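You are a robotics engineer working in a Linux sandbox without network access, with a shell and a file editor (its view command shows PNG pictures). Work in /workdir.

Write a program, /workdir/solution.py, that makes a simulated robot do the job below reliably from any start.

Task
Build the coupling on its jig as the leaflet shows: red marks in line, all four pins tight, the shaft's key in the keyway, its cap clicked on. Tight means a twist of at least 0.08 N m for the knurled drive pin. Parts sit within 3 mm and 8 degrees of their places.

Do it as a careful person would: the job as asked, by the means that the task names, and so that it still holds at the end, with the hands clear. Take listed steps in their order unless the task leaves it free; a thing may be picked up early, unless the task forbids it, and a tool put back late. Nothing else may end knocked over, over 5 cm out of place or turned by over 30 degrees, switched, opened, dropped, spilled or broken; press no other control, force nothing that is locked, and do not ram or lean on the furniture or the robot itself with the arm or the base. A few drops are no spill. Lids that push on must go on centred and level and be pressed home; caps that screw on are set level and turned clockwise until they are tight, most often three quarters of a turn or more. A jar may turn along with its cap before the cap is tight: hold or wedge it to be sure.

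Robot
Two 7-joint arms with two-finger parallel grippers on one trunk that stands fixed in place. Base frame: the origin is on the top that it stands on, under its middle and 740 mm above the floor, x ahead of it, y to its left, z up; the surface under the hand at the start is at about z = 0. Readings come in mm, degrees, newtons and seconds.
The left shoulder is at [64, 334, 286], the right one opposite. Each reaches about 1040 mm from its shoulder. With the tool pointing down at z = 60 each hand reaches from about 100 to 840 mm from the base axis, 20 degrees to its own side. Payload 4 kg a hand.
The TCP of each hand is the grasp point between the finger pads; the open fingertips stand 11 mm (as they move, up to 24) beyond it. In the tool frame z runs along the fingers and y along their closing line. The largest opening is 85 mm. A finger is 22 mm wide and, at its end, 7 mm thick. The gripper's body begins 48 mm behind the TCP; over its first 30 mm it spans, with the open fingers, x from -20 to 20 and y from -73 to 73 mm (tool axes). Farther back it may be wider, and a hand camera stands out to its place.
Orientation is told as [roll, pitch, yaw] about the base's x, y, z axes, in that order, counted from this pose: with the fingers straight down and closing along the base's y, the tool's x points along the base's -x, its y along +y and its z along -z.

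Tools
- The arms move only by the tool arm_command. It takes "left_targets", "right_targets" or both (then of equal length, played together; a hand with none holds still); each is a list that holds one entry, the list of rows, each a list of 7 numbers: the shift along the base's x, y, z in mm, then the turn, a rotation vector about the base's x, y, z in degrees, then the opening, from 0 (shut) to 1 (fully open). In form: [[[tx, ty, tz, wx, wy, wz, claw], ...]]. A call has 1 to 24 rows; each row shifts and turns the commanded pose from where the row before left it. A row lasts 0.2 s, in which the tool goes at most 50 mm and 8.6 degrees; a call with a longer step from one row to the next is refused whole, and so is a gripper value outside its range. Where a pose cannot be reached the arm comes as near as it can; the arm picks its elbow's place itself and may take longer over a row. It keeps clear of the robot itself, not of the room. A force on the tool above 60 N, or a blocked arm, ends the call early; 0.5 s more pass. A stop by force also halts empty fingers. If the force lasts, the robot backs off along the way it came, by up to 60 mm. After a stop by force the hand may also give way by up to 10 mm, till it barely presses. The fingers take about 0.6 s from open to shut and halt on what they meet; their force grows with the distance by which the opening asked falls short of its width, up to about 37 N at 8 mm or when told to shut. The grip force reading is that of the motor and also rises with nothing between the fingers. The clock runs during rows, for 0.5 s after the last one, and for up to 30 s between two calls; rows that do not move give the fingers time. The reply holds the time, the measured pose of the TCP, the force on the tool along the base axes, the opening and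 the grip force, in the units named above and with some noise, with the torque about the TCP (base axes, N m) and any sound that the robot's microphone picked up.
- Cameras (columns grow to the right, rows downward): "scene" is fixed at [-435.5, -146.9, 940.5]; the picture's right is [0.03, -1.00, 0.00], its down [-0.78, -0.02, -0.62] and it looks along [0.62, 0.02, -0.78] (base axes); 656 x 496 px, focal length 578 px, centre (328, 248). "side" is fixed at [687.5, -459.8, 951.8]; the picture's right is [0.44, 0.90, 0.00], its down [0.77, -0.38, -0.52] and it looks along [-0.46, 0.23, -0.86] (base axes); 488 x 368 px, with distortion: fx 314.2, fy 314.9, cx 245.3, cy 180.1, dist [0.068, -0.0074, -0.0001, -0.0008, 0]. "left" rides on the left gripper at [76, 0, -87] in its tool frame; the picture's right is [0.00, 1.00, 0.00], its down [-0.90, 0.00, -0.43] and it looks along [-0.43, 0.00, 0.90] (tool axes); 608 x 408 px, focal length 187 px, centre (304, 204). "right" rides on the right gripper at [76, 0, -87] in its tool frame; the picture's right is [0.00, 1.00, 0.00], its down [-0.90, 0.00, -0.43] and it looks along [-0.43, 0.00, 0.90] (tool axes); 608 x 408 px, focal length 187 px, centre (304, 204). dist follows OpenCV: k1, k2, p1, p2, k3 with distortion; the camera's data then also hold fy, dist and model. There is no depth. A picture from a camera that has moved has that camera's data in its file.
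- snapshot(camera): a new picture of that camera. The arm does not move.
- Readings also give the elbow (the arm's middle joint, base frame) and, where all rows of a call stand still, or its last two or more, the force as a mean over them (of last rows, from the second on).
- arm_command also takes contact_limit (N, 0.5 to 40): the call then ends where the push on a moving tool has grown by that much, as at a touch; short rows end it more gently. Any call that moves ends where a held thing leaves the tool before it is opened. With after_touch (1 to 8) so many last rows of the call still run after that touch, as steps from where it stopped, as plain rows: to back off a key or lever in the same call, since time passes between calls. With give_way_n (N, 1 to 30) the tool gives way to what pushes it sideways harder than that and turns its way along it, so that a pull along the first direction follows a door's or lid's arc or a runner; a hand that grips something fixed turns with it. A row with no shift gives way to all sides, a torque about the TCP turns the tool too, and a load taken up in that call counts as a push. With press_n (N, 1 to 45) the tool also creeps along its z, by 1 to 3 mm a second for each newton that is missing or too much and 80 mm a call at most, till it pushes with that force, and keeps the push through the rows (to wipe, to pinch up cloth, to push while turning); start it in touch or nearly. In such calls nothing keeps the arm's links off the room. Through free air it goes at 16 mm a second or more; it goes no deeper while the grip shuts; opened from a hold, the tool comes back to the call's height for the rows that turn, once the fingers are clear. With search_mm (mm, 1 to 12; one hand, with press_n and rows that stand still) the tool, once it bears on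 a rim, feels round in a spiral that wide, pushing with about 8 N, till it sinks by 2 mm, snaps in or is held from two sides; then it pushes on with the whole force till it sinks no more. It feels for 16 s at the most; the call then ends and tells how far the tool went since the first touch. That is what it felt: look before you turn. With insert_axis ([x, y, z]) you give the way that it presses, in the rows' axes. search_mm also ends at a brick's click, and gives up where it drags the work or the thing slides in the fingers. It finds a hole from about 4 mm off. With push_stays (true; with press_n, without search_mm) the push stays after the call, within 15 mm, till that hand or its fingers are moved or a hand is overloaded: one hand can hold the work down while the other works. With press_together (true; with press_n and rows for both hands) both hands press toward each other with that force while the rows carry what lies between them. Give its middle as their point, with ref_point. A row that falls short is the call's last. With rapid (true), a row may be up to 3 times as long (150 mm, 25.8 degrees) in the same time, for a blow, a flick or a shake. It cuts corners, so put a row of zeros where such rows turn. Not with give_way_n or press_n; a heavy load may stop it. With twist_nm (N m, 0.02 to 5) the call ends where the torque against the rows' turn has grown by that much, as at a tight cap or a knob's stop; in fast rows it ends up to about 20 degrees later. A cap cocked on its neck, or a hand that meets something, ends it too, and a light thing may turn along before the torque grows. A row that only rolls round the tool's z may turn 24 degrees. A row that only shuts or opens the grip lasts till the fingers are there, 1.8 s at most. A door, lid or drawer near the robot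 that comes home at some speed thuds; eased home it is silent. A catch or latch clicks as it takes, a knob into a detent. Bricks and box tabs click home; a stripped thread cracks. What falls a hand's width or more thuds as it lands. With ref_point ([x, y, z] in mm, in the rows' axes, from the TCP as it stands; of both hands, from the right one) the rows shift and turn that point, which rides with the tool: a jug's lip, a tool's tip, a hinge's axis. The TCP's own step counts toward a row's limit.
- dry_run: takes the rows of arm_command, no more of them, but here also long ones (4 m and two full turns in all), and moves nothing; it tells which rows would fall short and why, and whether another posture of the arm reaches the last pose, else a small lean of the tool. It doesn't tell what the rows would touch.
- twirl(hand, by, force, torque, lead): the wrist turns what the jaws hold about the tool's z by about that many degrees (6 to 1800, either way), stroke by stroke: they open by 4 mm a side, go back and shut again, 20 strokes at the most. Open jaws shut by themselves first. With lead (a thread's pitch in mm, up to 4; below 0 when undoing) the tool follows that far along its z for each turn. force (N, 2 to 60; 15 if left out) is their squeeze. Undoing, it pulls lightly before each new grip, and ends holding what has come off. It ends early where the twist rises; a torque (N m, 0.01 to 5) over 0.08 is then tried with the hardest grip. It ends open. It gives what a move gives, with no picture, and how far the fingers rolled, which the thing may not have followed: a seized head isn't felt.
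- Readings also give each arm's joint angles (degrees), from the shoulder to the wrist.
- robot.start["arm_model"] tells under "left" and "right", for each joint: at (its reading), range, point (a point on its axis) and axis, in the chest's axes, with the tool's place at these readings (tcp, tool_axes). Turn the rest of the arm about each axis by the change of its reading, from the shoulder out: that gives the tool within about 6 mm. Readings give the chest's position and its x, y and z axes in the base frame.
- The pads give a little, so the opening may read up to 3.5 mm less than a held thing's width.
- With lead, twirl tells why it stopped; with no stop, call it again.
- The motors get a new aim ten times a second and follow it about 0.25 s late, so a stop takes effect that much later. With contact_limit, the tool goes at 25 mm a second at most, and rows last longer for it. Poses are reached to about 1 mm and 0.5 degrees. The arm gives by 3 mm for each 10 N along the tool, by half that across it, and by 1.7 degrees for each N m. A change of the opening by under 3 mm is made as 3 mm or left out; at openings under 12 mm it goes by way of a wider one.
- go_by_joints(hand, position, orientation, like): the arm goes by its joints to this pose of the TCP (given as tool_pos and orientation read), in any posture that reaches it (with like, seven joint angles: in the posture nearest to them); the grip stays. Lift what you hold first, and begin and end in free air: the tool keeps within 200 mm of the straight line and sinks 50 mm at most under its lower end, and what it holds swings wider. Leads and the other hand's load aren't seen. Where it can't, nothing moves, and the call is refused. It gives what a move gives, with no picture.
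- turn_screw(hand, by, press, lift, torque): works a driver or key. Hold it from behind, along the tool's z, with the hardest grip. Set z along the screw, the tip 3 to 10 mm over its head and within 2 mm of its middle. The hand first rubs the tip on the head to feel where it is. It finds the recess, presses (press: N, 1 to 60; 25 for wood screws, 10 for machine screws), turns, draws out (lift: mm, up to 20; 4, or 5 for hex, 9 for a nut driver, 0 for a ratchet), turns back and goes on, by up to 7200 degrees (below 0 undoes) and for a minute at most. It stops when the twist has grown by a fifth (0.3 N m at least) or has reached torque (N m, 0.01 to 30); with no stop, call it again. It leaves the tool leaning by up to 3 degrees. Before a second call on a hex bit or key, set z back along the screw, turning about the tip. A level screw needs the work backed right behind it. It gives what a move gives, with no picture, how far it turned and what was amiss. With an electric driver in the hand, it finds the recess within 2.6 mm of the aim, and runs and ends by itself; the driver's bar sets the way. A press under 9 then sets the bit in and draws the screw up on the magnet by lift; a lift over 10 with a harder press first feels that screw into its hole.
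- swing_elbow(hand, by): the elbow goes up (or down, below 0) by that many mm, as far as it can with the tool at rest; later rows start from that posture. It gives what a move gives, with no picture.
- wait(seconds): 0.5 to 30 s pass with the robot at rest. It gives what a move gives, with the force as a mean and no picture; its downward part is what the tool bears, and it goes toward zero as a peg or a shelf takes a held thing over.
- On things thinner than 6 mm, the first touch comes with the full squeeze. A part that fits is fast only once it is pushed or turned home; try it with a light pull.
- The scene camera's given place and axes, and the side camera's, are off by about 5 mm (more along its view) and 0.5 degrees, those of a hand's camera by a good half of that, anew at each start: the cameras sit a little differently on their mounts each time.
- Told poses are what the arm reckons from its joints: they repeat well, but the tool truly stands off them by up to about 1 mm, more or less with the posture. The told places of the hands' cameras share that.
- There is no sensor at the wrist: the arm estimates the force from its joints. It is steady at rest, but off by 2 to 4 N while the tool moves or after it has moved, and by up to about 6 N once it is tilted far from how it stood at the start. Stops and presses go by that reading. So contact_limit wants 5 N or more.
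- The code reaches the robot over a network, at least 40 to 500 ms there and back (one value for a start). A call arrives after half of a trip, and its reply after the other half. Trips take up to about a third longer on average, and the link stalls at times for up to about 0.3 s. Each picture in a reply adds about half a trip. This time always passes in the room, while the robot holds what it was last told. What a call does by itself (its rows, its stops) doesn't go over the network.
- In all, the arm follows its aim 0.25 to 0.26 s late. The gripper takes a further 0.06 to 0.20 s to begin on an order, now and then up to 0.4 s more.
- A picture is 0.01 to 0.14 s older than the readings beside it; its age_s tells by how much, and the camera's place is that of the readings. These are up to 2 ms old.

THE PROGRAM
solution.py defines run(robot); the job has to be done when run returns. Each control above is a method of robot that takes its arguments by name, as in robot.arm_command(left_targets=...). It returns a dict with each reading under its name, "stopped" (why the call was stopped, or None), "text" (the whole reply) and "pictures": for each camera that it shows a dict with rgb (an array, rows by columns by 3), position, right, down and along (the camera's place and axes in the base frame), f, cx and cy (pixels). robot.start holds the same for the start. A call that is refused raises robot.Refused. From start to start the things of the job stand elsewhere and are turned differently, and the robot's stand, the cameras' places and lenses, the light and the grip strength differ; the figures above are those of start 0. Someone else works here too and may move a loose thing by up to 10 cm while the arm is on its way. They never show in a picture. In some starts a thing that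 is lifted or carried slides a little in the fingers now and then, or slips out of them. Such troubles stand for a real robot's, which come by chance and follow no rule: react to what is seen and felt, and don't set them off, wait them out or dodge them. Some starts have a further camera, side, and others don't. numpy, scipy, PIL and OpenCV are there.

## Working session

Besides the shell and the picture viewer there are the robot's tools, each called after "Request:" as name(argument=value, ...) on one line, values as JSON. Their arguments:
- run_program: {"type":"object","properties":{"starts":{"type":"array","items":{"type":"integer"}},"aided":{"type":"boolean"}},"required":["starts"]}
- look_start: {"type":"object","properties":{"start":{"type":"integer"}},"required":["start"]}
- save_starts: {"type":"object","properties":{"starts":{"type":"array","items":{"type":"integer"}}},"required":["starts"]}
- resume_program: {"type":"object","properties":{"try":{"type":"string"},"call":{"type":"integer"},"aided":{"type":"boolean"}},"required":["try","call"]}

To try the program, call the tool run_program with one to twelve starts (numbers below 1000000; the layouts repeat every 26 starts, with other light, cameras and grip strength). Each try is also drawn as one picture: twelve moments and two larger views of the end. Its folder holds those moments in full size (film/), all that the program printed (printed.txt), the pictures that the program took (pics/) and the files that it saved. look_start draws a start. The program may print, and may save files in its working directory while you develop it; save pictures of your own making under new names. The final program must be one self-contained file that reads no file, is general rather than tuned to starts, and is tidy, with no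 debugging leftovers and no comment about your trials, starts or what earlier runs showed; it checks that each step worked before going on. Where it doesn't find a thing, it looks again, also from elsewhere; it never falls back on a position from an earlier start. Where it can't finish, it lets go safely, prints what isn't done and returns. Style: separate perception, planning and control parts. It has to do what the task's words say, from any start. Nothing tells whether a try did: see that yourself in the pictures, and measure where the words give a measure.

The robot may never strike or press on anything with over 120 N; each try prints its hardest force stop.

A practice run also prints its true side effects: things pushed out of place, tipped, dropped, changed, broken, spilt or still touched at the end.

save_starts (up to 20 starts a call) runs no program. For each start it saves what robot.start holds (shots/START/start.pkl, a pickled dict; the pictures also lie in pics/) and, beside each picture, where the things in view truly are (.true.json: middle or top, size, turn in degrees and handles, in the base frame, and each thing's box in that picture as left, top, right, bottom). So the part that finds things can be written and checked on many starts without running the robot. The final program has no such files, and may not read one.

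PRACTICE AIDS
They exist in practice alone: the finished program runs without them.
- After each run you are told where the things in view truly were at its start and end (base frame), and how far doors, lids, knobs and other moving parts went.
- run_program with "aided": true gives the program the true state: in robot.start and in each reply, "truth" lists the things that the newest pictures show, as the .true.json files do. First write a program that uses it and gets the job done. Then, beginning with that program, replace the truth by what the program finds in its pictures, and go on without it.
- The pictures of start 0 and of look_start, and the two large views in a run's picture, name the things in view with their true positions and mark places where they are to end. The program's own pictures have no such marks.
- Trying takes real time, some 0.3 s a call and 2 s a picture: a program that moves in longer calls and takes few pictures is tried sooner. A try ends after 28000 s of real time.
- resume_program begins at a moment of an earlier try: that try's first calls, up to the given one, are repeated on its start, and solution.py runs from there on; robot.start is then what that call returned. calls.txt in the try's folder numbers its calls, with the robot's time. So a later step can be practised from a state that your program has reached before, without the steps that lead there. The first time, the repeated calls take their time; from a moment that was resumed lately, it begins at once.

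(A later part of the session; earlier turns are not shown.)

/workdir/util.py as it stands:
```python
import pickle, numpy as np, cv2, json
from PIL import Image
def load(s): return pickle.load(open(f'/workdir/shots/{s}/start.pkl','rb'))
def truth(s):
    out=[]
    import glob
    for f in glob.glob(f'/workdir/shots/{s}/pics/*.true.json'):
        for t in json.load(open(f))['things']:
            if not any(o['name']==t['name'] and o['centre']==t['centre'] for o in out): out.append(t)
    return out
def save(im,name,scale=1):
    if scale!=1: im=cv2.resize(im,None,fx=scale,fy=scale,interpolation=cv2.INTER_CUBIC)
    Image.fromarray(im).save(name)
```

View /workdir/tmp/a.png

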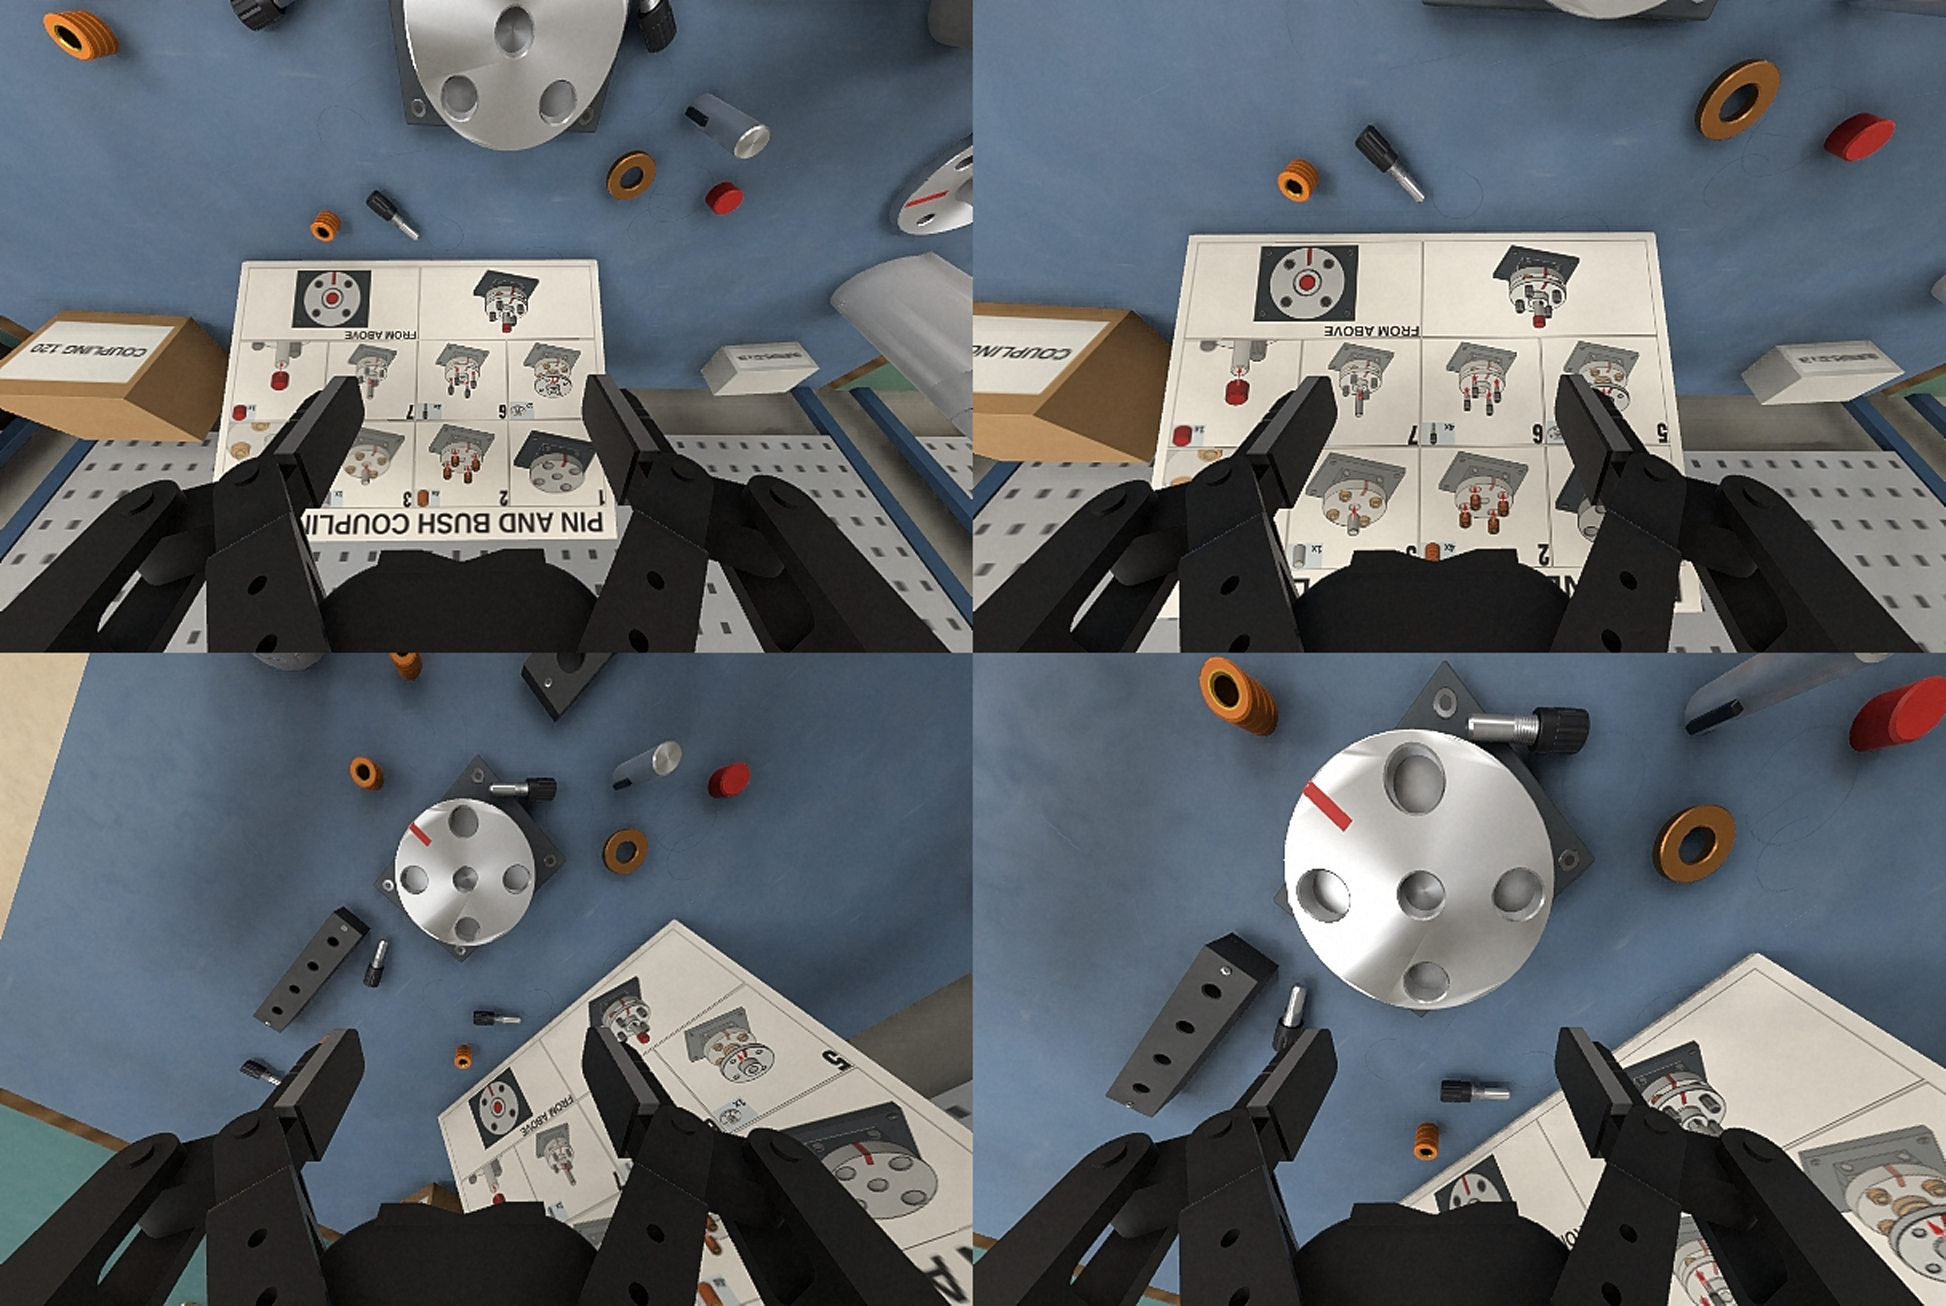

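View /workdir/runs/003_start0/film.png

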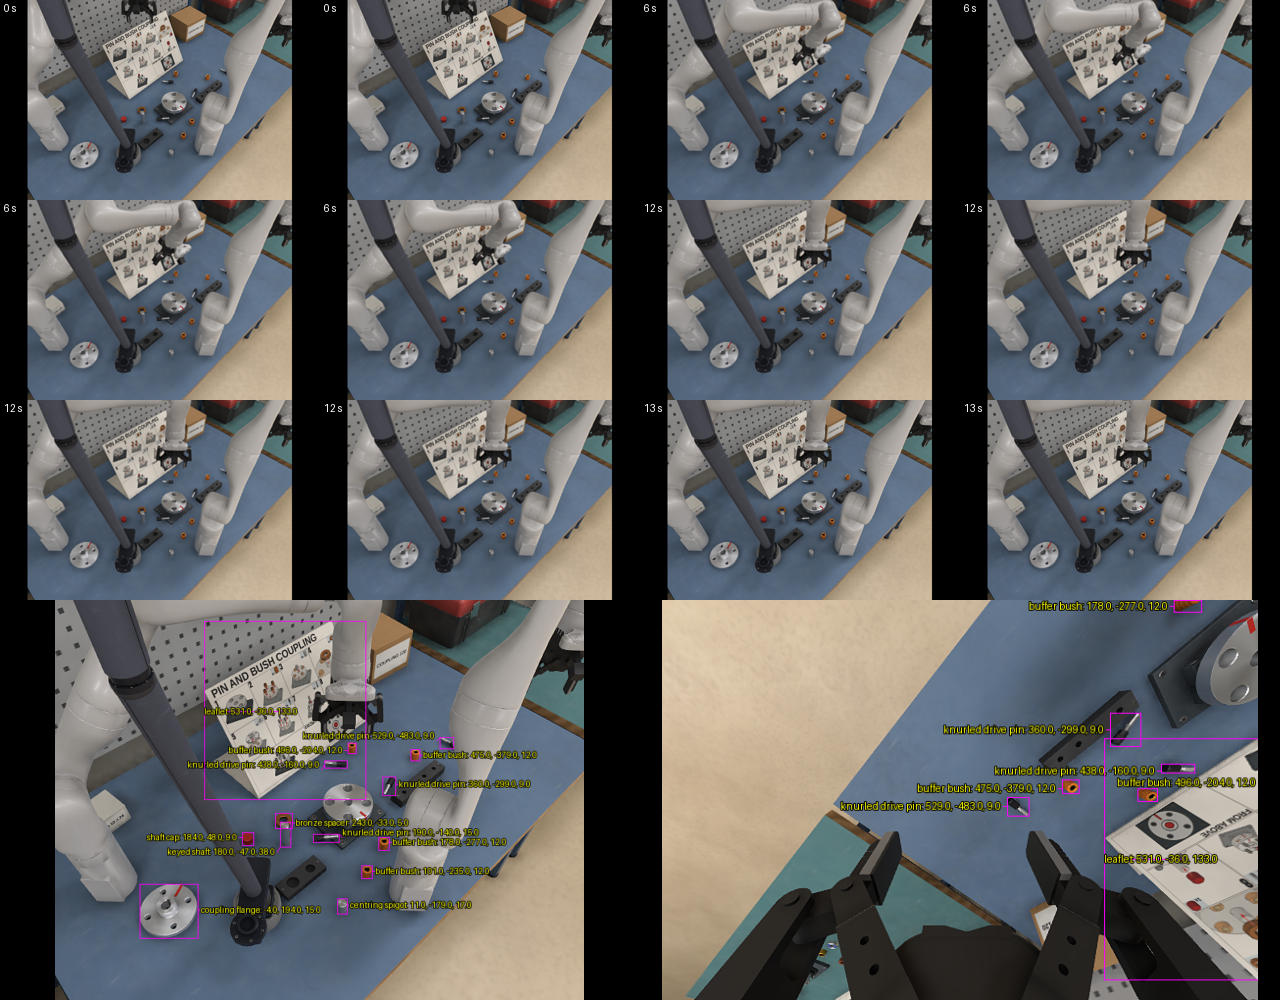

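```bash
cd /workdir; cat > tmp/fk.py <<'E'
import sys; sys.path.insert(0,'/workdir')
from util import *
from scipy.spatial.transform import Rotation as Rot
np.set_printoptions(precision=3,suppress=True)
def fk(m,q,chest):
    R=np.eye(3);t=np.zeros(3);pts=[];ax=[]
    for a,p,d in zip(m['axis'],m['point'],np.radians(np.array(q)-m['at'])):
        a=np.array(a)/np.linalg.norm(a);p=np.array(p)
        pts.append(R@p+t+chest);ax.append(R@a)
        Q=Rot.from_rotvec(a*d).as_matrix(); t=R@(p-Q@p)+t;R=R@Q
    return R@np.array(m['tcp'])+t+chest,R@np.array(m['tool_axes']).T,np.array(pts),np.array(ax)
for s in (0,1,5):
  d=load(s)
  for side in ('left','right'):
    p,R,pts,ax=fk(d['arm_model'][side],np.zeros(7),np.array(d['chest position']))
    print(side,p,R.ravel());print(np.hstack([pts,ax]))
d=load(0);m=d['arm_model']['left']
for q,p0 in [([52.3, 16.5, -5.5, 76.2, 1.7, 87.3, 122.3],[300.0, -29.9, 366.1]),([76.3, 44.3, 8.8, 56.2, 16.1, 91.3, 62.1],[329.7, -150.1, 249.6]),([68.4, 47.7, 8.5, 58.9, 17.3, 82.6, 67.2],[410.0, -129.3, 199.5])]:
    print(fk(m,q,np.array(d['chest position']))[0]-p0)
E
python3 tmp/fk.py
python3 -c "
from util import *
a=load(9)['pictures']['scene']['rgb'][0:270,270:480]
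b=load(2)['pictures']['scene']['rgb'][150:430,0:210]
c=load(20)['pictures']['scene']['rgb'][0:270,20:230]
d=load(13)['pictures']['scene']['rgb'][0:270,0:210]
save(np.hstack([a,b[:270],c,d]),'tmp/a.png',2.3)
"
```

```text
left [  60.141  328.72  1330.373] [-1. -0. -0.  0. -1.  0. -0.  0.  1.]
[[  60.1    330.     157.4      0.       0.      -1.   ]
 [  60.12   335.381  285.7      0.       1.       0.   ]
 [  60.07   341.793  496.135    0.      -0.       1.   ]
 [  60.049  335.39   706.44     0.       1.      -0.   ]
 [  60.052  328.995  914.895   -0.       0.       1.   ]
 [  60.083  328.789 1020.873    0.       1.      -0.   ]
 [  60.144  328.689 1188.272   -0.       0.       1.   ]]
right [  59.961 -328.648 1330.346] [-1.  0. -0. -0. -1.  0. -0.  0.  1.]
[[  60.1   -330.     157.4      0.       0.       1.   ]
 [  60.092 -335.334  285.7      0.       1.       0.   ]
 [  60.08  -341.739  496.084    0.       0.      -1.   ]
 [  60.047 -335.395  706.453   -0.       1.       0.   ]
 [  59.98  -328.957  914.939    0.      -0.      -1.   ]
 [  60.01  -328.79  1020.846   -0.       1.       0.   ]
 [  59.984 -328.635 1188.246    0.      -0.      -1.   ]]
left [  60.244  328.741 1330.48 ] [-1.  0.  0. -0. -1.  0.  0.  0.  1.]
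[[  60.2    330.1    157.5      0.       0.      -1.   ]
 [  60.206  335.449  285.8      0.       1.       0.   ]
 [  60.181  341.849  496.18     0.       0.       1.   ]
 [  60.187  335.47   706.587    0.       1.       0.   ]
 [  60.254  329.041  915.041    0.      -0.       1.   ]
 [  60.173  328.891 1020.979   -0.       1.      -0.   ]
 [  60.204  328.698 1188.48     0.       0.       1.   ]]
right [  60.207 -328.663 1330.388] [-1. -0. -0.  0. -1. -0. -0. -0.  1.]
[[  60.2   -329.9    157.5      0.       0.       1.   ]
 [  60.201 -335.215  285.8      0.       1.       0.   ]
 [  60.124 -341.668  496.228    0.       0.      -1.   ]
 [  60.204 -335.233  706.566    0.       1.       0.   ]
 [  60.117 -328.935  914.934    0.       0.      -1.   ]
 [  60.124 -328.724 1020.888    0.       1.       0.   ]
 [  60.167 -328.569 1188.388    0.       0.      -1.   ]]
left [  60.029  328.685 1330.47 ] [-1.  0. -0. -0. -1.  0. -0.  0.  1.]
[[  60.1    330.     157.5      0.       0.      -1.   ]
 [  60.094  335.381  285.8      0.       1.       0.   ]
 [  60.077  341.722  496.178   -0.      -0.       1.   ]
 [  60.057  335.393  706.553    0.       1.       0.   ]
 [  60.023  329.015  915.013   -0.       0.       1.   ]
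 [  59.997  328.817 1020.97     0.       1.      -0.   ]
 [  60.006  328.667 1188.47    -0.       0.       1.   ]]
right [  59.909 -328.618 1330.415] [-1. -0. -0.  0. -1. -0. -0. -0.  1.]
[[  60.1   -330.     157.5      0.       0.       1.   ]
 [  60.147 -335.376  285.8      0.       1.       0.   ]
 [  60.092 -341.709  496.246    0.      -0.      -1.   ]
 [  60.07  -335.398  706.561    0.       1.      -0.   ]
 [  59.997 -328.974  915.053    0.       0.      -1.   ]
 [  60.056 -328.833 1020.915   -0.       1.       0.   ]
 [  59.976 -328.644 1188.315    0.       0.      -1.   ]]
[ 0.309  0.318 -0.565]
[-0.164 -0.1    0.075]
[ 0.052  0.105 -0.485]
```

View /workdir/tmp/a.png

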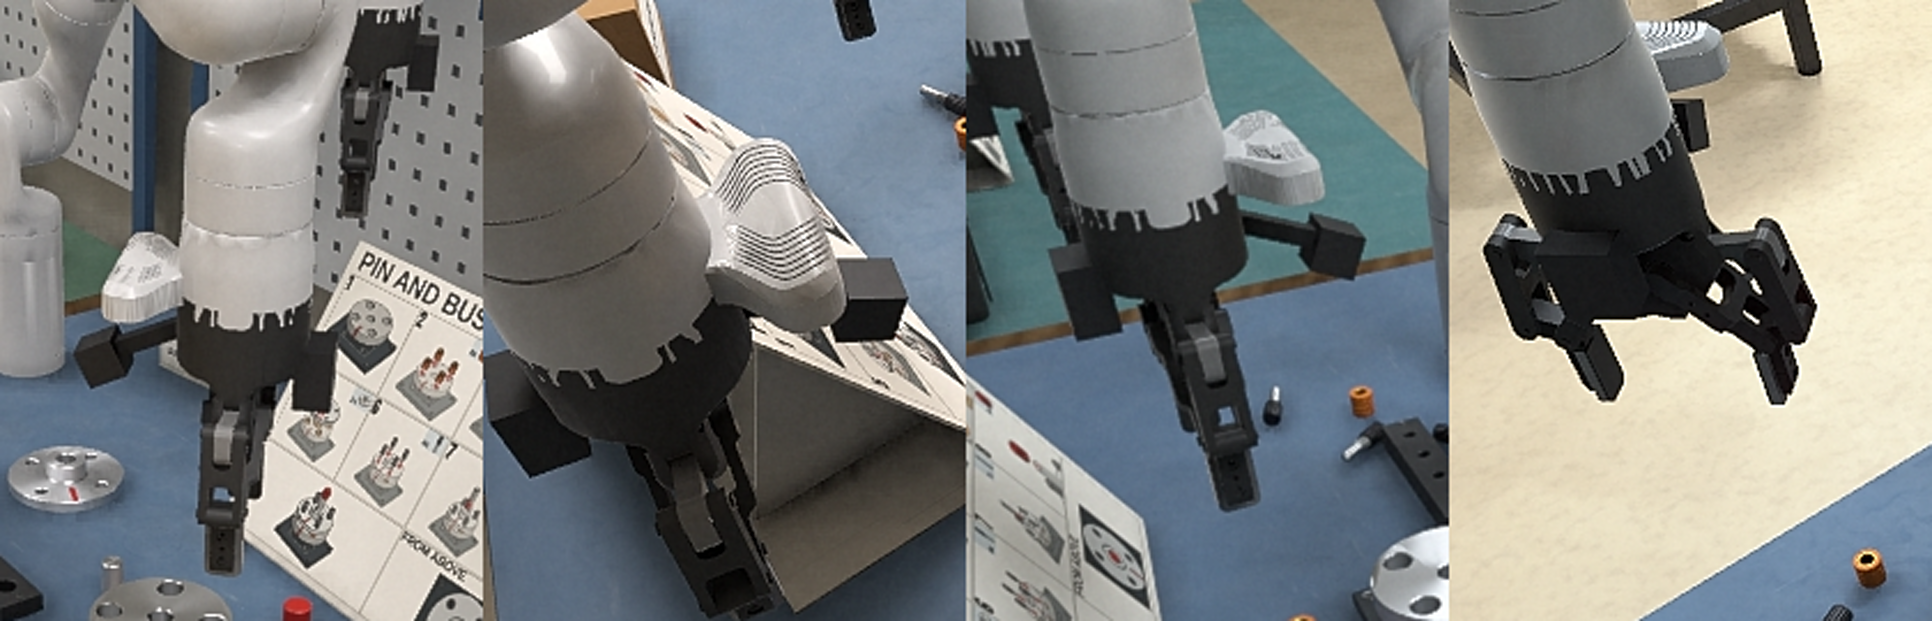

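```bash
cd /workdir; cat > solution.py <<'E'
import numpy as np, time, pickle
from scipy.spatial.transform import Rotation as Rot
R0=np.diag([-1.,1,-1])
def ori(o): return Rot.from_euler('xyz',o,degrees=True).as_matrix()@R0
def eul(R): return Rot.from_matrix(R@R0.T).as_euler('xyz',degrees=True).tolist()
def yaw(a,tilt=0): return Rot.from_euler('z',a,degrees=True).as_matrix()@Rot.from_euler('y',tilt,degrees=True).as_matrix()@R0
def run(robot):
    out=[];st={'r':robot.start}
    def show(side,tag=''):
        r=st['r'];print(tag,r['time_s'],r['stopped'],*[r[side+'_'+k] for k in('tool_pos','orientation','joint angles','elbow','wrist_force','grip_width')])
    def move(side,p,R,claw=1,**kw):
        r=st['r'];d=np.array(p,float)-r[side+'_tool_pos']; w=Rot.from_matrix(R@ori(r[side+'_orientation']).T).as_rotvec(degrees=True)
        n=int(max(np.linalg.norm(d)/30,np.linalg.norm(w)/6,1))+2
        s=np.linspace(0,1,n+1);s=np.diff(s-np.sin(2*np.pi*s)/2/np.pi*.4)
        rows=[[*(d*k),*(w*k),claw] for k in s]
        while rows:
            st['r']=robot.arm_command(**{side+'_targets':[rows[:24]]},**kw);rows=rows[24:]
        show(side,'move')
    def go(side,p,R,**kw):
        try:
            st['r']=robot.go_by_joints(hand=side,position=list(p),orientation=eul(R),**kw);show(side,'go');print(st['r']['text'][:200].replace('\n','|'),'...',st['r']['text'][-300:].replace('\n','|'))
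        except robot.Refused as e: print('refused',e)
    def snap(c):
        r=robot.snapshot(camera=c);out.append((c,r['pictures'][c],{k:v for k,v in st['r'].items() if k not in('pictures','text')}))
    # right hand posed as the model, left camera looks at it
    go('right',[330,-330,420],yaw(0))
    go('left',[330,-150,420],yaw(-90,-65))
    snap('left')
    move('right',[330,-330,420],yaw(0),claw=0.25);snap('left')
    move('right',[330,-330,420],yaw(-90),claw=0.25);snap('left')
    move('right',[330,-330,420],yaw(-90),claw=1);snap('left')
    move('right',[330,-330,420],yaw(-90),claw=0);snap('left')
    move('right',[330,-330,420],yaw(-90),claw=.5);snap('left');snap('right')
    go('right',[430,-600,400],yaw(0))
    go('left',[300,0,300],yaw(0))
    st['r']=robot.swing_elbow(hand='left',by=-100);show('left','swing')
    move('left',[300,0,250],yaw(0))
    move('left',[300,0,300],yaw(0))
    move('left',[300,0,250],yaw(0))
    move('left',[300,0,300],yaw(0))
    st['r']=robot.wait(seconds=2);show('left','wait')
    go('left',[300,0,300],yaw(180,-50));snap('left')
    go('left',[300,0,600],yaw(180,-65));snap('left')
    go('left',[250,100,200],yaw(200,-20));snap('left')
    pickle.dump(out,open('out.pkl','wb'))
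E
```

```text
(no output)
```

Request:
run_program(starts=[0])

```text
start 0: the program ran to its end; ended at 64 s after 28 calls; force stops 0; side effects: none; picture: runs/004_start0/film.png
truly, at the start (base frame, mm): buffer bush middle [101.0, -235.0, 12.0], turned 129.0 degrees; buffer bush middle [178.0, -277.0, 12.0], turned 96.0 degrees; buffer bush middle [496.0, -204.0, 12.0], turned 83.0 degrees; buffer bush middle [475.0, -379.0, 12.0], turned -118.0 degrees; centring spigot middle [11.0, -179.0, 17.0], turned 35.0 degrees; bronze spacer middle [243.0, -33.0, 5.0], turned -54.0 degrees; coupling flange middle [-4.0, 194.0, 15.0], turned 73.0 degrees; keyed shaft middle [180.0, -47.0, 38.0], turned 50.0 degrees; shaft cap middle [184.0, 48.0, 9.0], turned 22.0 degrees; knurled drive pin middle [438.0, -160.0, 9.0], turned 92.0 degrees; knurled drive pin middle [190.0, -140.0, 15.0], turned 111.0 degrees; knurled drive pin middle [529.0, -483.0, 9.0], turned 51.0 degrees; knurled drive pin middle [360.0, -299.0, 9.0], turned 156.0 degrees; leaflet middle [531.0, -36.0, 133.0], turned -43.0 degrees
truly, at the end (base frame, mm): buffer bush middle [101.0, -235.0, 12.0], turned 129.0 degrees; buffer bush middle [178.0, -277.0, 12.0], turned 96.0 degrees; buffer bush middle [496.0, -204.0, 12.0], turned 83.0 degrees; buffer bush middle [475.0, -379.0, 12.0], turned -118.0 degrees; centring spigot middle [11.0, -179.0, 17.0], turned 35.0 degrees; bronze spacer middle [243.0, -33.0, 5.0], turned -54.0 degrees; coupling flange middle [-4.0, 194.0, 15.0], turned 73.0 degrees; keyed shaft middle [180.0, -47.0, 38.0], turned 50.0 degrees; shaft cap middle [184.0, 48.0, 9.0], turned 22.0 degrees; knurled drive pin middle [438.0, -160.0, 9.0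], turned 92.0 degrees; knurled drive pin middle [190.0, -140.0, 15.0], turned 111.0 degrees; knurled drive pin middle [529.0, -483.0, 9.0], turned 51.0 degrees; knurled drive pin middle [360.0, -299.0, 9.0], turned 156.0 degrees; leaflet middle [531.0, -36.0, 133.0], turned -43.0 degrees; buffer box middle [219.0, 417.0, 26.0], turned -37.0 degrees
 ...  [1.3, -0.8, -1.3]|right_ft_torque: [0.01, 0.14, 0.06]|right_grip_width: 42.5|right_grasp_force: 0.1|right_joint angles: [-33.4, 20.1, 4.6, 64.7, -1.5, 95.4, -142.2]|right_elbow: [178.1, -414.3, 680.9]|chest position: [0.1, -0.0, 285.7]|chest axes: [[1.0, 0.0, 0.0], [0.0, 1.0, 0.0], [0.0, 0.0, 1.0]]
swing 43.5 None [299.9, -0.1, 299.9] [-0.1, 0.1, -0.1] [7.3, 49.3, -99.1, 89.5, 48.9, 97.1, 77.2] [374.1, 302.9, 565.1] [2.5, -1.2, -0.9] 85.2
move 45.0 None [299.8, -0.2, 250.3] [0.1, -0.1, -0.1] [7.3, 52.5, -96.3, 95.9, 52.2, 91.6, 74.2] [388.9, 300.0, 546.9] [2.9, 0.6, -0.1] 85.2
move 46.3 None [300.4, 0.2, 300.2] [0.0, -0.1, 0.0] [7.2, 48.7, -98.5, 89.5, 48.5, 96.7, 77.6] [371.0, 303.8, 568.1] [2.7, -1.2, -2.5] 85.2
move 47.7 None [300.0, 0.0, 248.9] [0.2, -0.1, 0.0] [7.3, 52.3, -95.8, 95.9, 51.9, 91.1, 74.5] [388.0, 301.0, 548.2] [1.8, -0.4, -1.7] 85.2
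move 49.0 None [299.7, -0.1, 301.0] [-0.1, 0.4, 0.0] [7.1, 49.1, -98.9, 89.2, 48.5, 97.0, 77.6] [373.1, 304.2, 566.0] [1.5, -1.5, -2.2] 85.2
wait 51.8 None [299.7, 0.2, 300.5] [-0.1, 0.4, 0.0] [7.2, 49.1, -98.9, 89.3, 48.5, 97.0, 77.5] [373.1, 304.2, 566.0] [1.6, -1.5, -2.1] 85.2
go 59.5 None [300.1, 0.2, 300.0] [0.0, -49.9, -179.9] [14.1, 49.7, -46.1, 65.4, -7.4, 106.2, -57.9] [369.8, 260.1, 561.9] [0.6, -1.3, -2.6] 85.2
time_s: 59.5|left_tool_pos: [300.1, 0.2, 300.0]|left_orientation: [0.0, -49.9, -179.9]|left_wrist_force: [0.6, -1.3, -2.6]|left_ft_torque: [0.29, 0.41, -0.11]|left_grip_width: 85.2|left_grasp_force: 0 ...  [1.4, -0.8, -1.1]|right_ft_torque: [0.01, 0.17, 0.06]|right_grip_width: 42.5|right_grasp_force: 0.1|right_joint angles: [-33.4, 20.1, 4.6, 64.7, -1.5, 95.4, -142.2]|right_elbow: [178.1, -414.3, 680.9]|chest position: [0.1, -0.0, 285.7]|chest axes: [[1.0, 0.0, 0.0], [0.0, 1.0, 0.0], [0.0, 0.0, 1.0]]
refused it found no way there; nothing moved
go 63.6 None [249.8, 100.4, 199.7] [0.0, -19.9, -159.9] [28.9, 14.9, -5.8, 115.2, -16.5, 62.7, -45.5] [157.1, 283.0, 692.9] [1.4, -2.4, -0.5] 85.2
time_s: 63.6|left_tool_pos: [249.8, 100.4, 199.7]|left_orientation: [0.0, -19.9, -159.9]|left_wrist_force: [1.4, -2.4, -0.5]|left_ft_torque: [0.48, 0.24, -0.24]|left_grip_width: 85.2|left_grasp_force: ...  [1.4, -0.9, -1.2]|right_ft_torque: [0.02, 0.16, 0.05]|right_grip_width: 42.5|right_grasp_force: 0.0|right_joint angles: [-33.4, 20.1, 4.6, 64.7, -1.5, 95.4, -142.2]|right_elbow: [178.1, -414.3, 680.9]|chest position: [0.1, -0.0, 285.7]|chest axes: [[1.0, 0.0, 0.0], [0.0, 1.0, 0.0], [0.0, 0.0, 1.0]]
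```

```bash
cd /workdir; grep -v '^time_s' runs/004_start0/printed.txt | cut -c1-250; python3 -c "
from util import *
o=pickle.load(open('runs/004_start0/out.pkl','rb'))
ims=[p['rgb'] for c,p,r in o]
while len(ims)<12: ims.append(ims[0]*0)
save(np.vstack([np.hstack(ims[k:k+3]) for k in (0,3,6,9)]),'tmp/a.png',1)
"
```

```text
go 4.1 None [330.2, -329.8, 419.7] [0.1, -0.2, 0.0] [-78.1, -12.8, -58.5, 90.2, -11.2, 96.4, -161.0] [31.1, -235.1, 695.0] [1.7, -0.6, -1.0] 85.2
go 15.6 None [330.0, -149.9, 420.2] [0.7, -64.9, -90.9] [35.1, 8.3, -1.3, 110.4, -80.9, 47.6, -72.8] [113.0, 300.1, 701.9] [0.9, -2.2, 0.4] 85.2
move 17.3 None [329.7, -329.7, 420.2] [-0.1, 0.1, 0.1] [-78.1, -12.6, -59.1, 89.9, -10.7, 96.6, -161.4] [32.0, -236.1, 695.1] [3.0, 2.2, -0.5] 21.2
move 20.8 None [329.0, -331.4, 418.1] [-0.4, -0.2, -61.6] [-122.2, -44.0, -47.4, 90.5, -34.9, 117.4, -175.4] [211.0, -76.0, 585.1] [0.5, 1.9, -3.3] 21.2
move 22.3 None [327.8, -332.8, 416.4] [0.1, -0.3, -62.8] [-122.3, -44.2, -46.9, 91.2, -35.0, 117.2, -175.8] [212.1, -75.0, 584.0] [1.8, 1.7, -1.9] 85.2
move 24.3 None [327.4, -334.5, 415.2] [0.2, -0.3, -63.7] [-123.4, -44.9, -46.1, 91.7, -35.4, 117.7, -175.1] [219.0, -74.9, 581.1] [2.4, 1.9, -1.7] 0.0
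move 25.8 None [326.3, -335.6, 413.6] [0.6, -0.8, -65.0] [-123.3, -45.4, -45.2, 92.4, -35.6, 117.3, -175.6] [219.9, -73.2, 578.1] [1.4, 1.0, -1.0] 42.5
go 31.5 None [429.9, -600.2, 399.9] [0.0, 0.2, 0.2] [-33.4, 20.2, 4.6, 64.6, -1.5, 95.4, -142.2] [178.7, -414.9, 681.0] [1.3, -0.6, -1.1] 42.5
go 41.3 None [300.2, 0.3, 300.0] [-0.1, 0.1, -0.1] [12.5, 24.9, -60.9, 89.7, 22.0, 78.4, 104.4] [230.0, 301.0, 670.1] [0.5, -1.1, -1.2] 85.2
swing 43.5 None [299.9, -0.1, 299.9] [-0.1, 0.1, -0.1] [7.3, 49.3, -99.1, 89.5, 48.9, 97.1, 77.2] [374.1, 302.9, 565.1] [2.5, -1.2, -0.9] 85.2
move 45.0 None [299.8, -0.2, 250.3] [0.1, -0.1, -0.1] [7.3, 52.5, -96.3, 95.9, 52.2, 91.6, 74.2] [388.9, 300.0, 546.9] [2.9, 0.6, -0.1] 85.2
move 46.3 None [300.4, 0.2, 300.2] [0.0, -0.1, 0.0] [7.2, 48.7, -98.5, 89.5, 48.5, 96.7, 77.6] [371.0, 303.8, 568.1] [2.7, -1.2, -2.5] 85.2
move 47.7 None [300.0, 0.0, 248.9] [0.2, -0.1, 0.0] [7.3, 52.3, -95.8, 95.9, 51.9, 91.1, 74.5] [388.0, 301.0, 548.2] [1.8, -0.4, -1.7] 85.2
move 49.0 None [299.7, -0.1, 301.0] [-0.1, 0.4, 0.0] [7.1, 49.1, -98.9, 89.2, 48.5, 97.0, 77.6] [373.1, 304.2, 566.0] [1.5, -1.5, -2.2] 85.2
wait 51.8 None [299.7, 0.2, 300.5] [-0.1, 0.4, 0.0] [7.2, 49.1, -98.9, 89.3, 48.5, 97.0, 77.5] [373.1, 304.2, 566.0] [1.6, -1.5, -2.1] 85.2
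go 59.5 None [300.1, 0.2, 300.0] [0.0, -49.9, -179.9] [14.1, 49.7, -46.1, 65.4, -7.4, 106.2, -57.9] [369.8, 260.1, 561.9] [0.6, -1.3, -2.6] 85.2
refused it found no way there; nothing moved
go 63.6 None [249.8, 100.4, 199.7] [0.0, -19.9, -159.9] [28.9, 14.9, -5.8, 115.2, -16.5, 62.7, -45.5] [157.1, 283.0, 692.9] [1.4, -2.4, -0.5] 85.2
```

View /workdir/tmp/a.png

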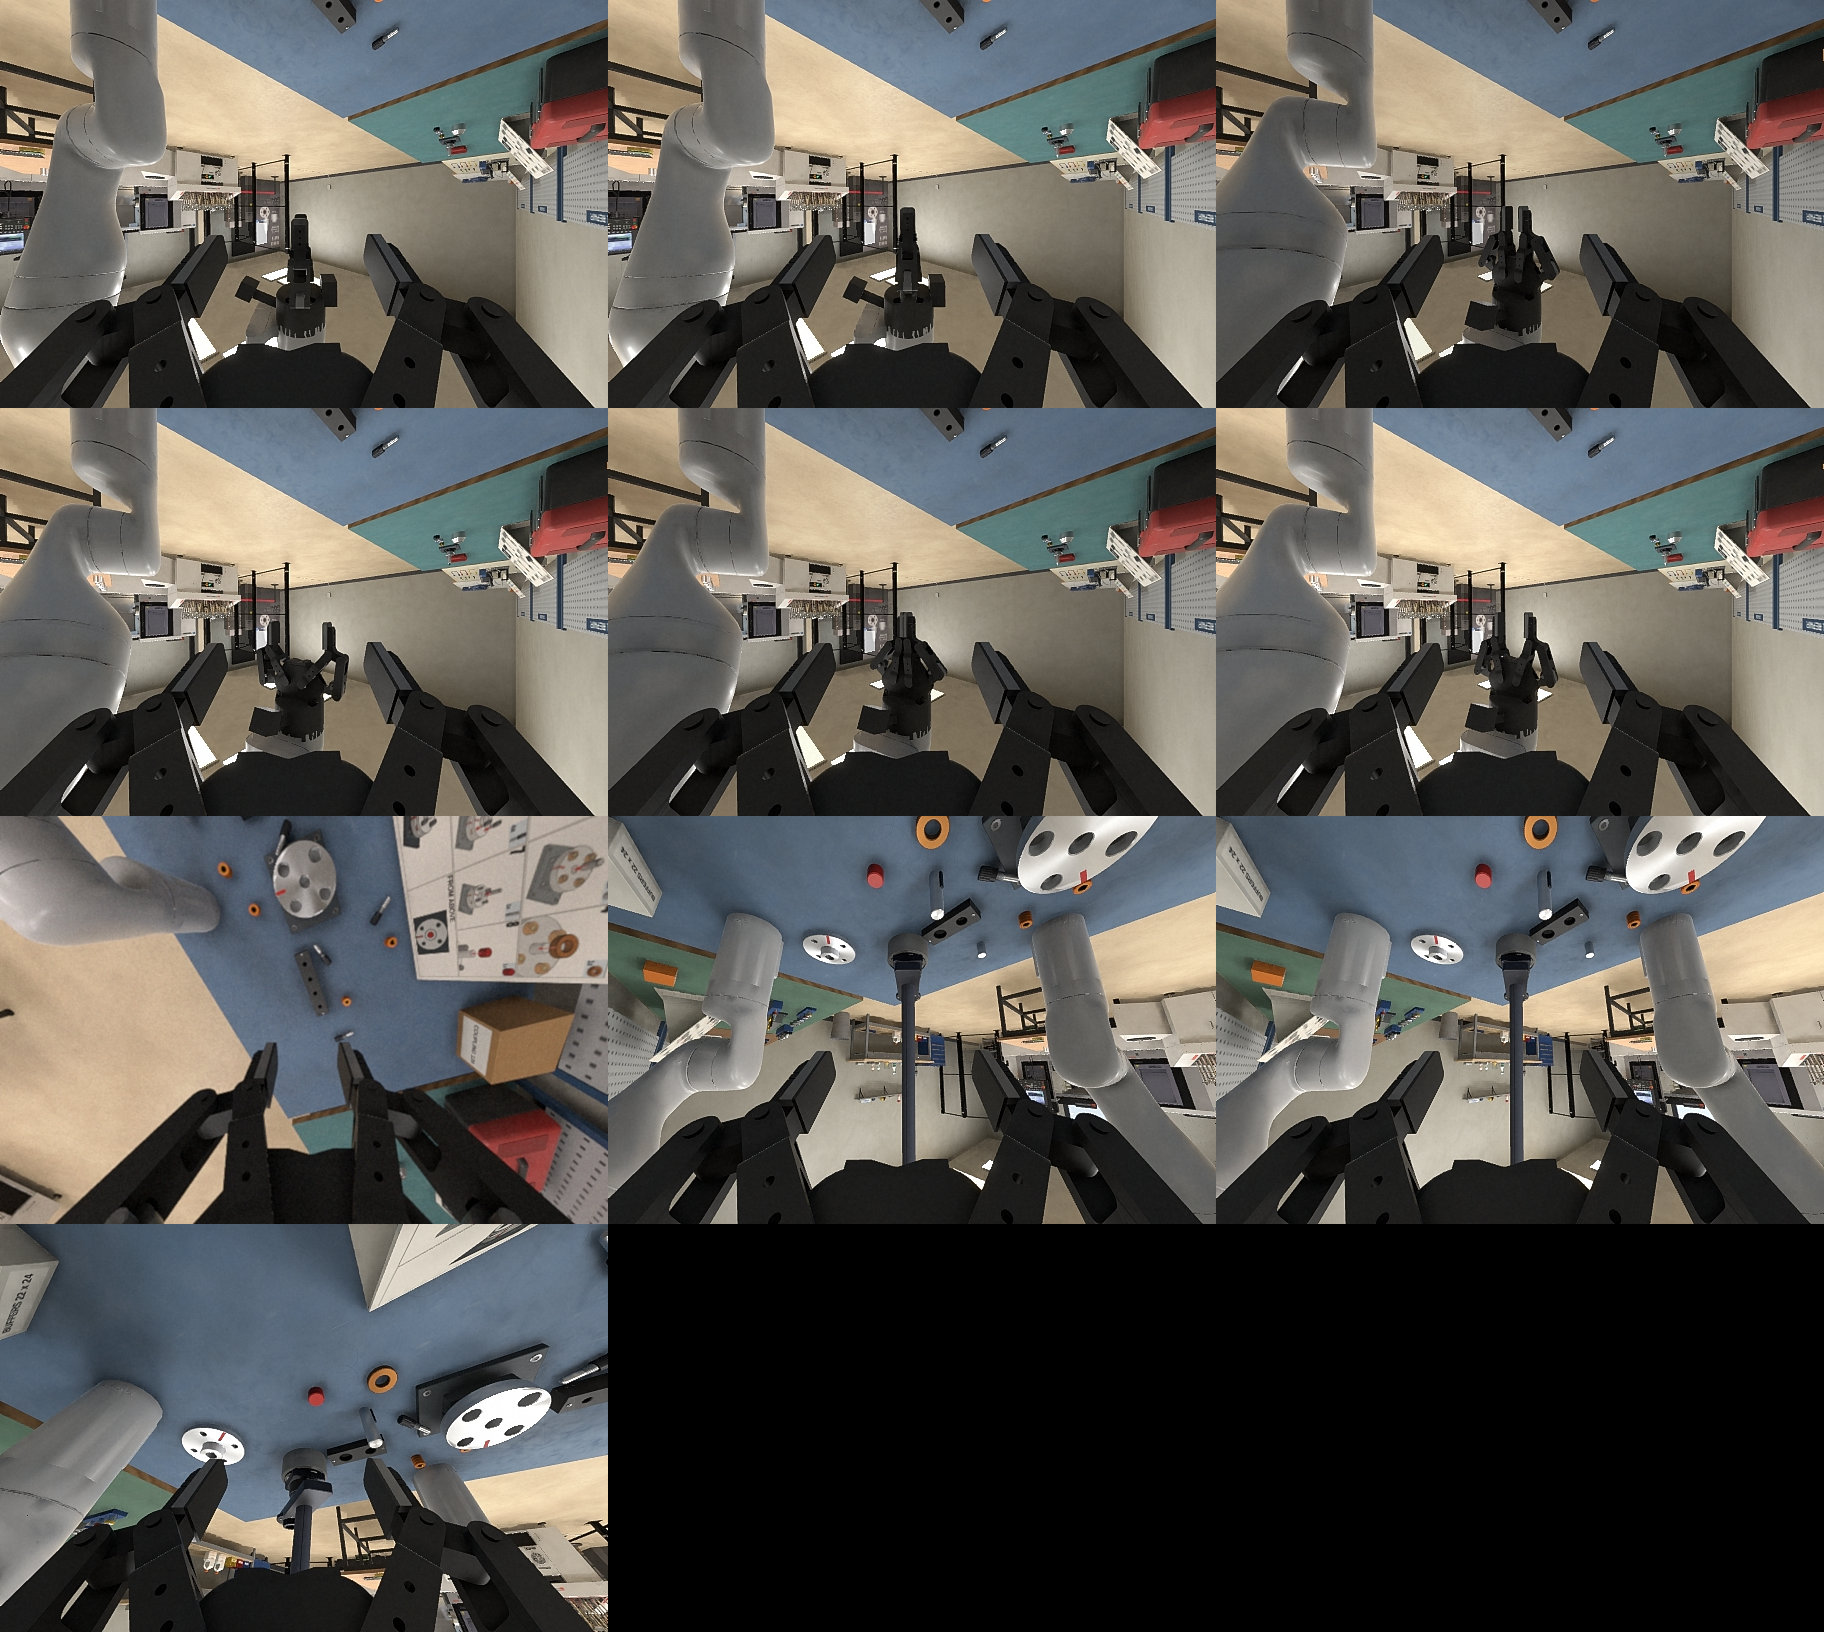

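```bash
cd /workdir; cat >> util.py <<'E'
from scipy.spatial.transform import Rotation as Rot
R0=np.diag([-1.,1,-1])
def ori(o): return Rot.from_euler('xyz',o,degrees=True).as_matrix()@R0
def proj(p,X):
    X=np.asarray(X,float)-p['position']; z=X@p['along']; x=X@p['right']/z; y=X@p['down']/z
    if 'dist' in p:
        k=p['dist'];r2=x*x+y*y;s=1+k[0]*r2+k[1]*r2*r2; x=x*s;y=y*s
    return np.stack([p['f']*x+p['cx'],p.get('fy',p['f'])*y+p['cy']],-1)
def ortho(p,O,U,V,ur,vr,res=0.25,grid=20):
    u=np.arange(ur[0],ur[1],res);v=np.arange(vr[0],vr[1],res)
    X=np.asarray(O,float)+u[None,:,None]*np.asarray(U,float)+v[:,None,None]*np.asarray(V,float)
    uv=(proj(p,X)-0.5).astype(np.float32)
    im=cv2.remap(p['rgb'],uv[...,0],uv[...,1],cv2.INTER_CUBIC)
    if grid:
        g=im.copy()
        for a in range(int(np.ceil(ur[0]/grid))*grid,ur[1],grid):
            x=int((a-ur[0])/res);cv2.line(g,(x,0),(x,len(v)),(0,255,0),1);cv2.putText(im,str(a),(x+1,10),0,.35,(255,0,0),1)
        for a in range(int(np.ceil(vr[0]/grid))*grid,vr[1],grid):
            y=int((a-vr[0])/res);cv2.line(g,(0,y),(len(u),y),(0,255,0),1);cv2.putText(im,str(a),(0,y-1),0,.35,(255,0,0),1)
        im=cv2.addWeighted(im,.7,g,.3,0)
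    return im
def gamma(im,g=.55): return (255*(im/255.)**g).astype(np.uint8)
E
python3 -c "
from util import *
o=pickle.load(open('runs/004_start0/out.pkl','rb'))
ims=[]
for k,ax in ((0,0),(1,0),(2,1),(3,1),(4,1)):
    c,p,r=o[k];R=ori(r['right_orientation']);p=dict(p,rgb=gamma(p['rgb']))
    ims.append(ortho(p,r['right_tool_pos'],R[:,ax],R[:,2],(-100,110),(-200,40),0.35))
ims.append(ims[0]*0)
save(np.vstack([np.hstack(ims[:3]),np.hstack(ims[3:])]),'tmp/a.png')
ims=[]
for s in (2,3,5,10,20):
    p=load(s)['pictures']['scene'];p=dict(p,rgb=gamma(p['rgb'],.7))
    ims.append(ortho(p,[0,0,0],[1,0,0],[0,0,-1],(-150,150),(-700,30),.8,50))
save(np.hstack(ims),'tmp/b.png')
"
```

```text
(no output)
```

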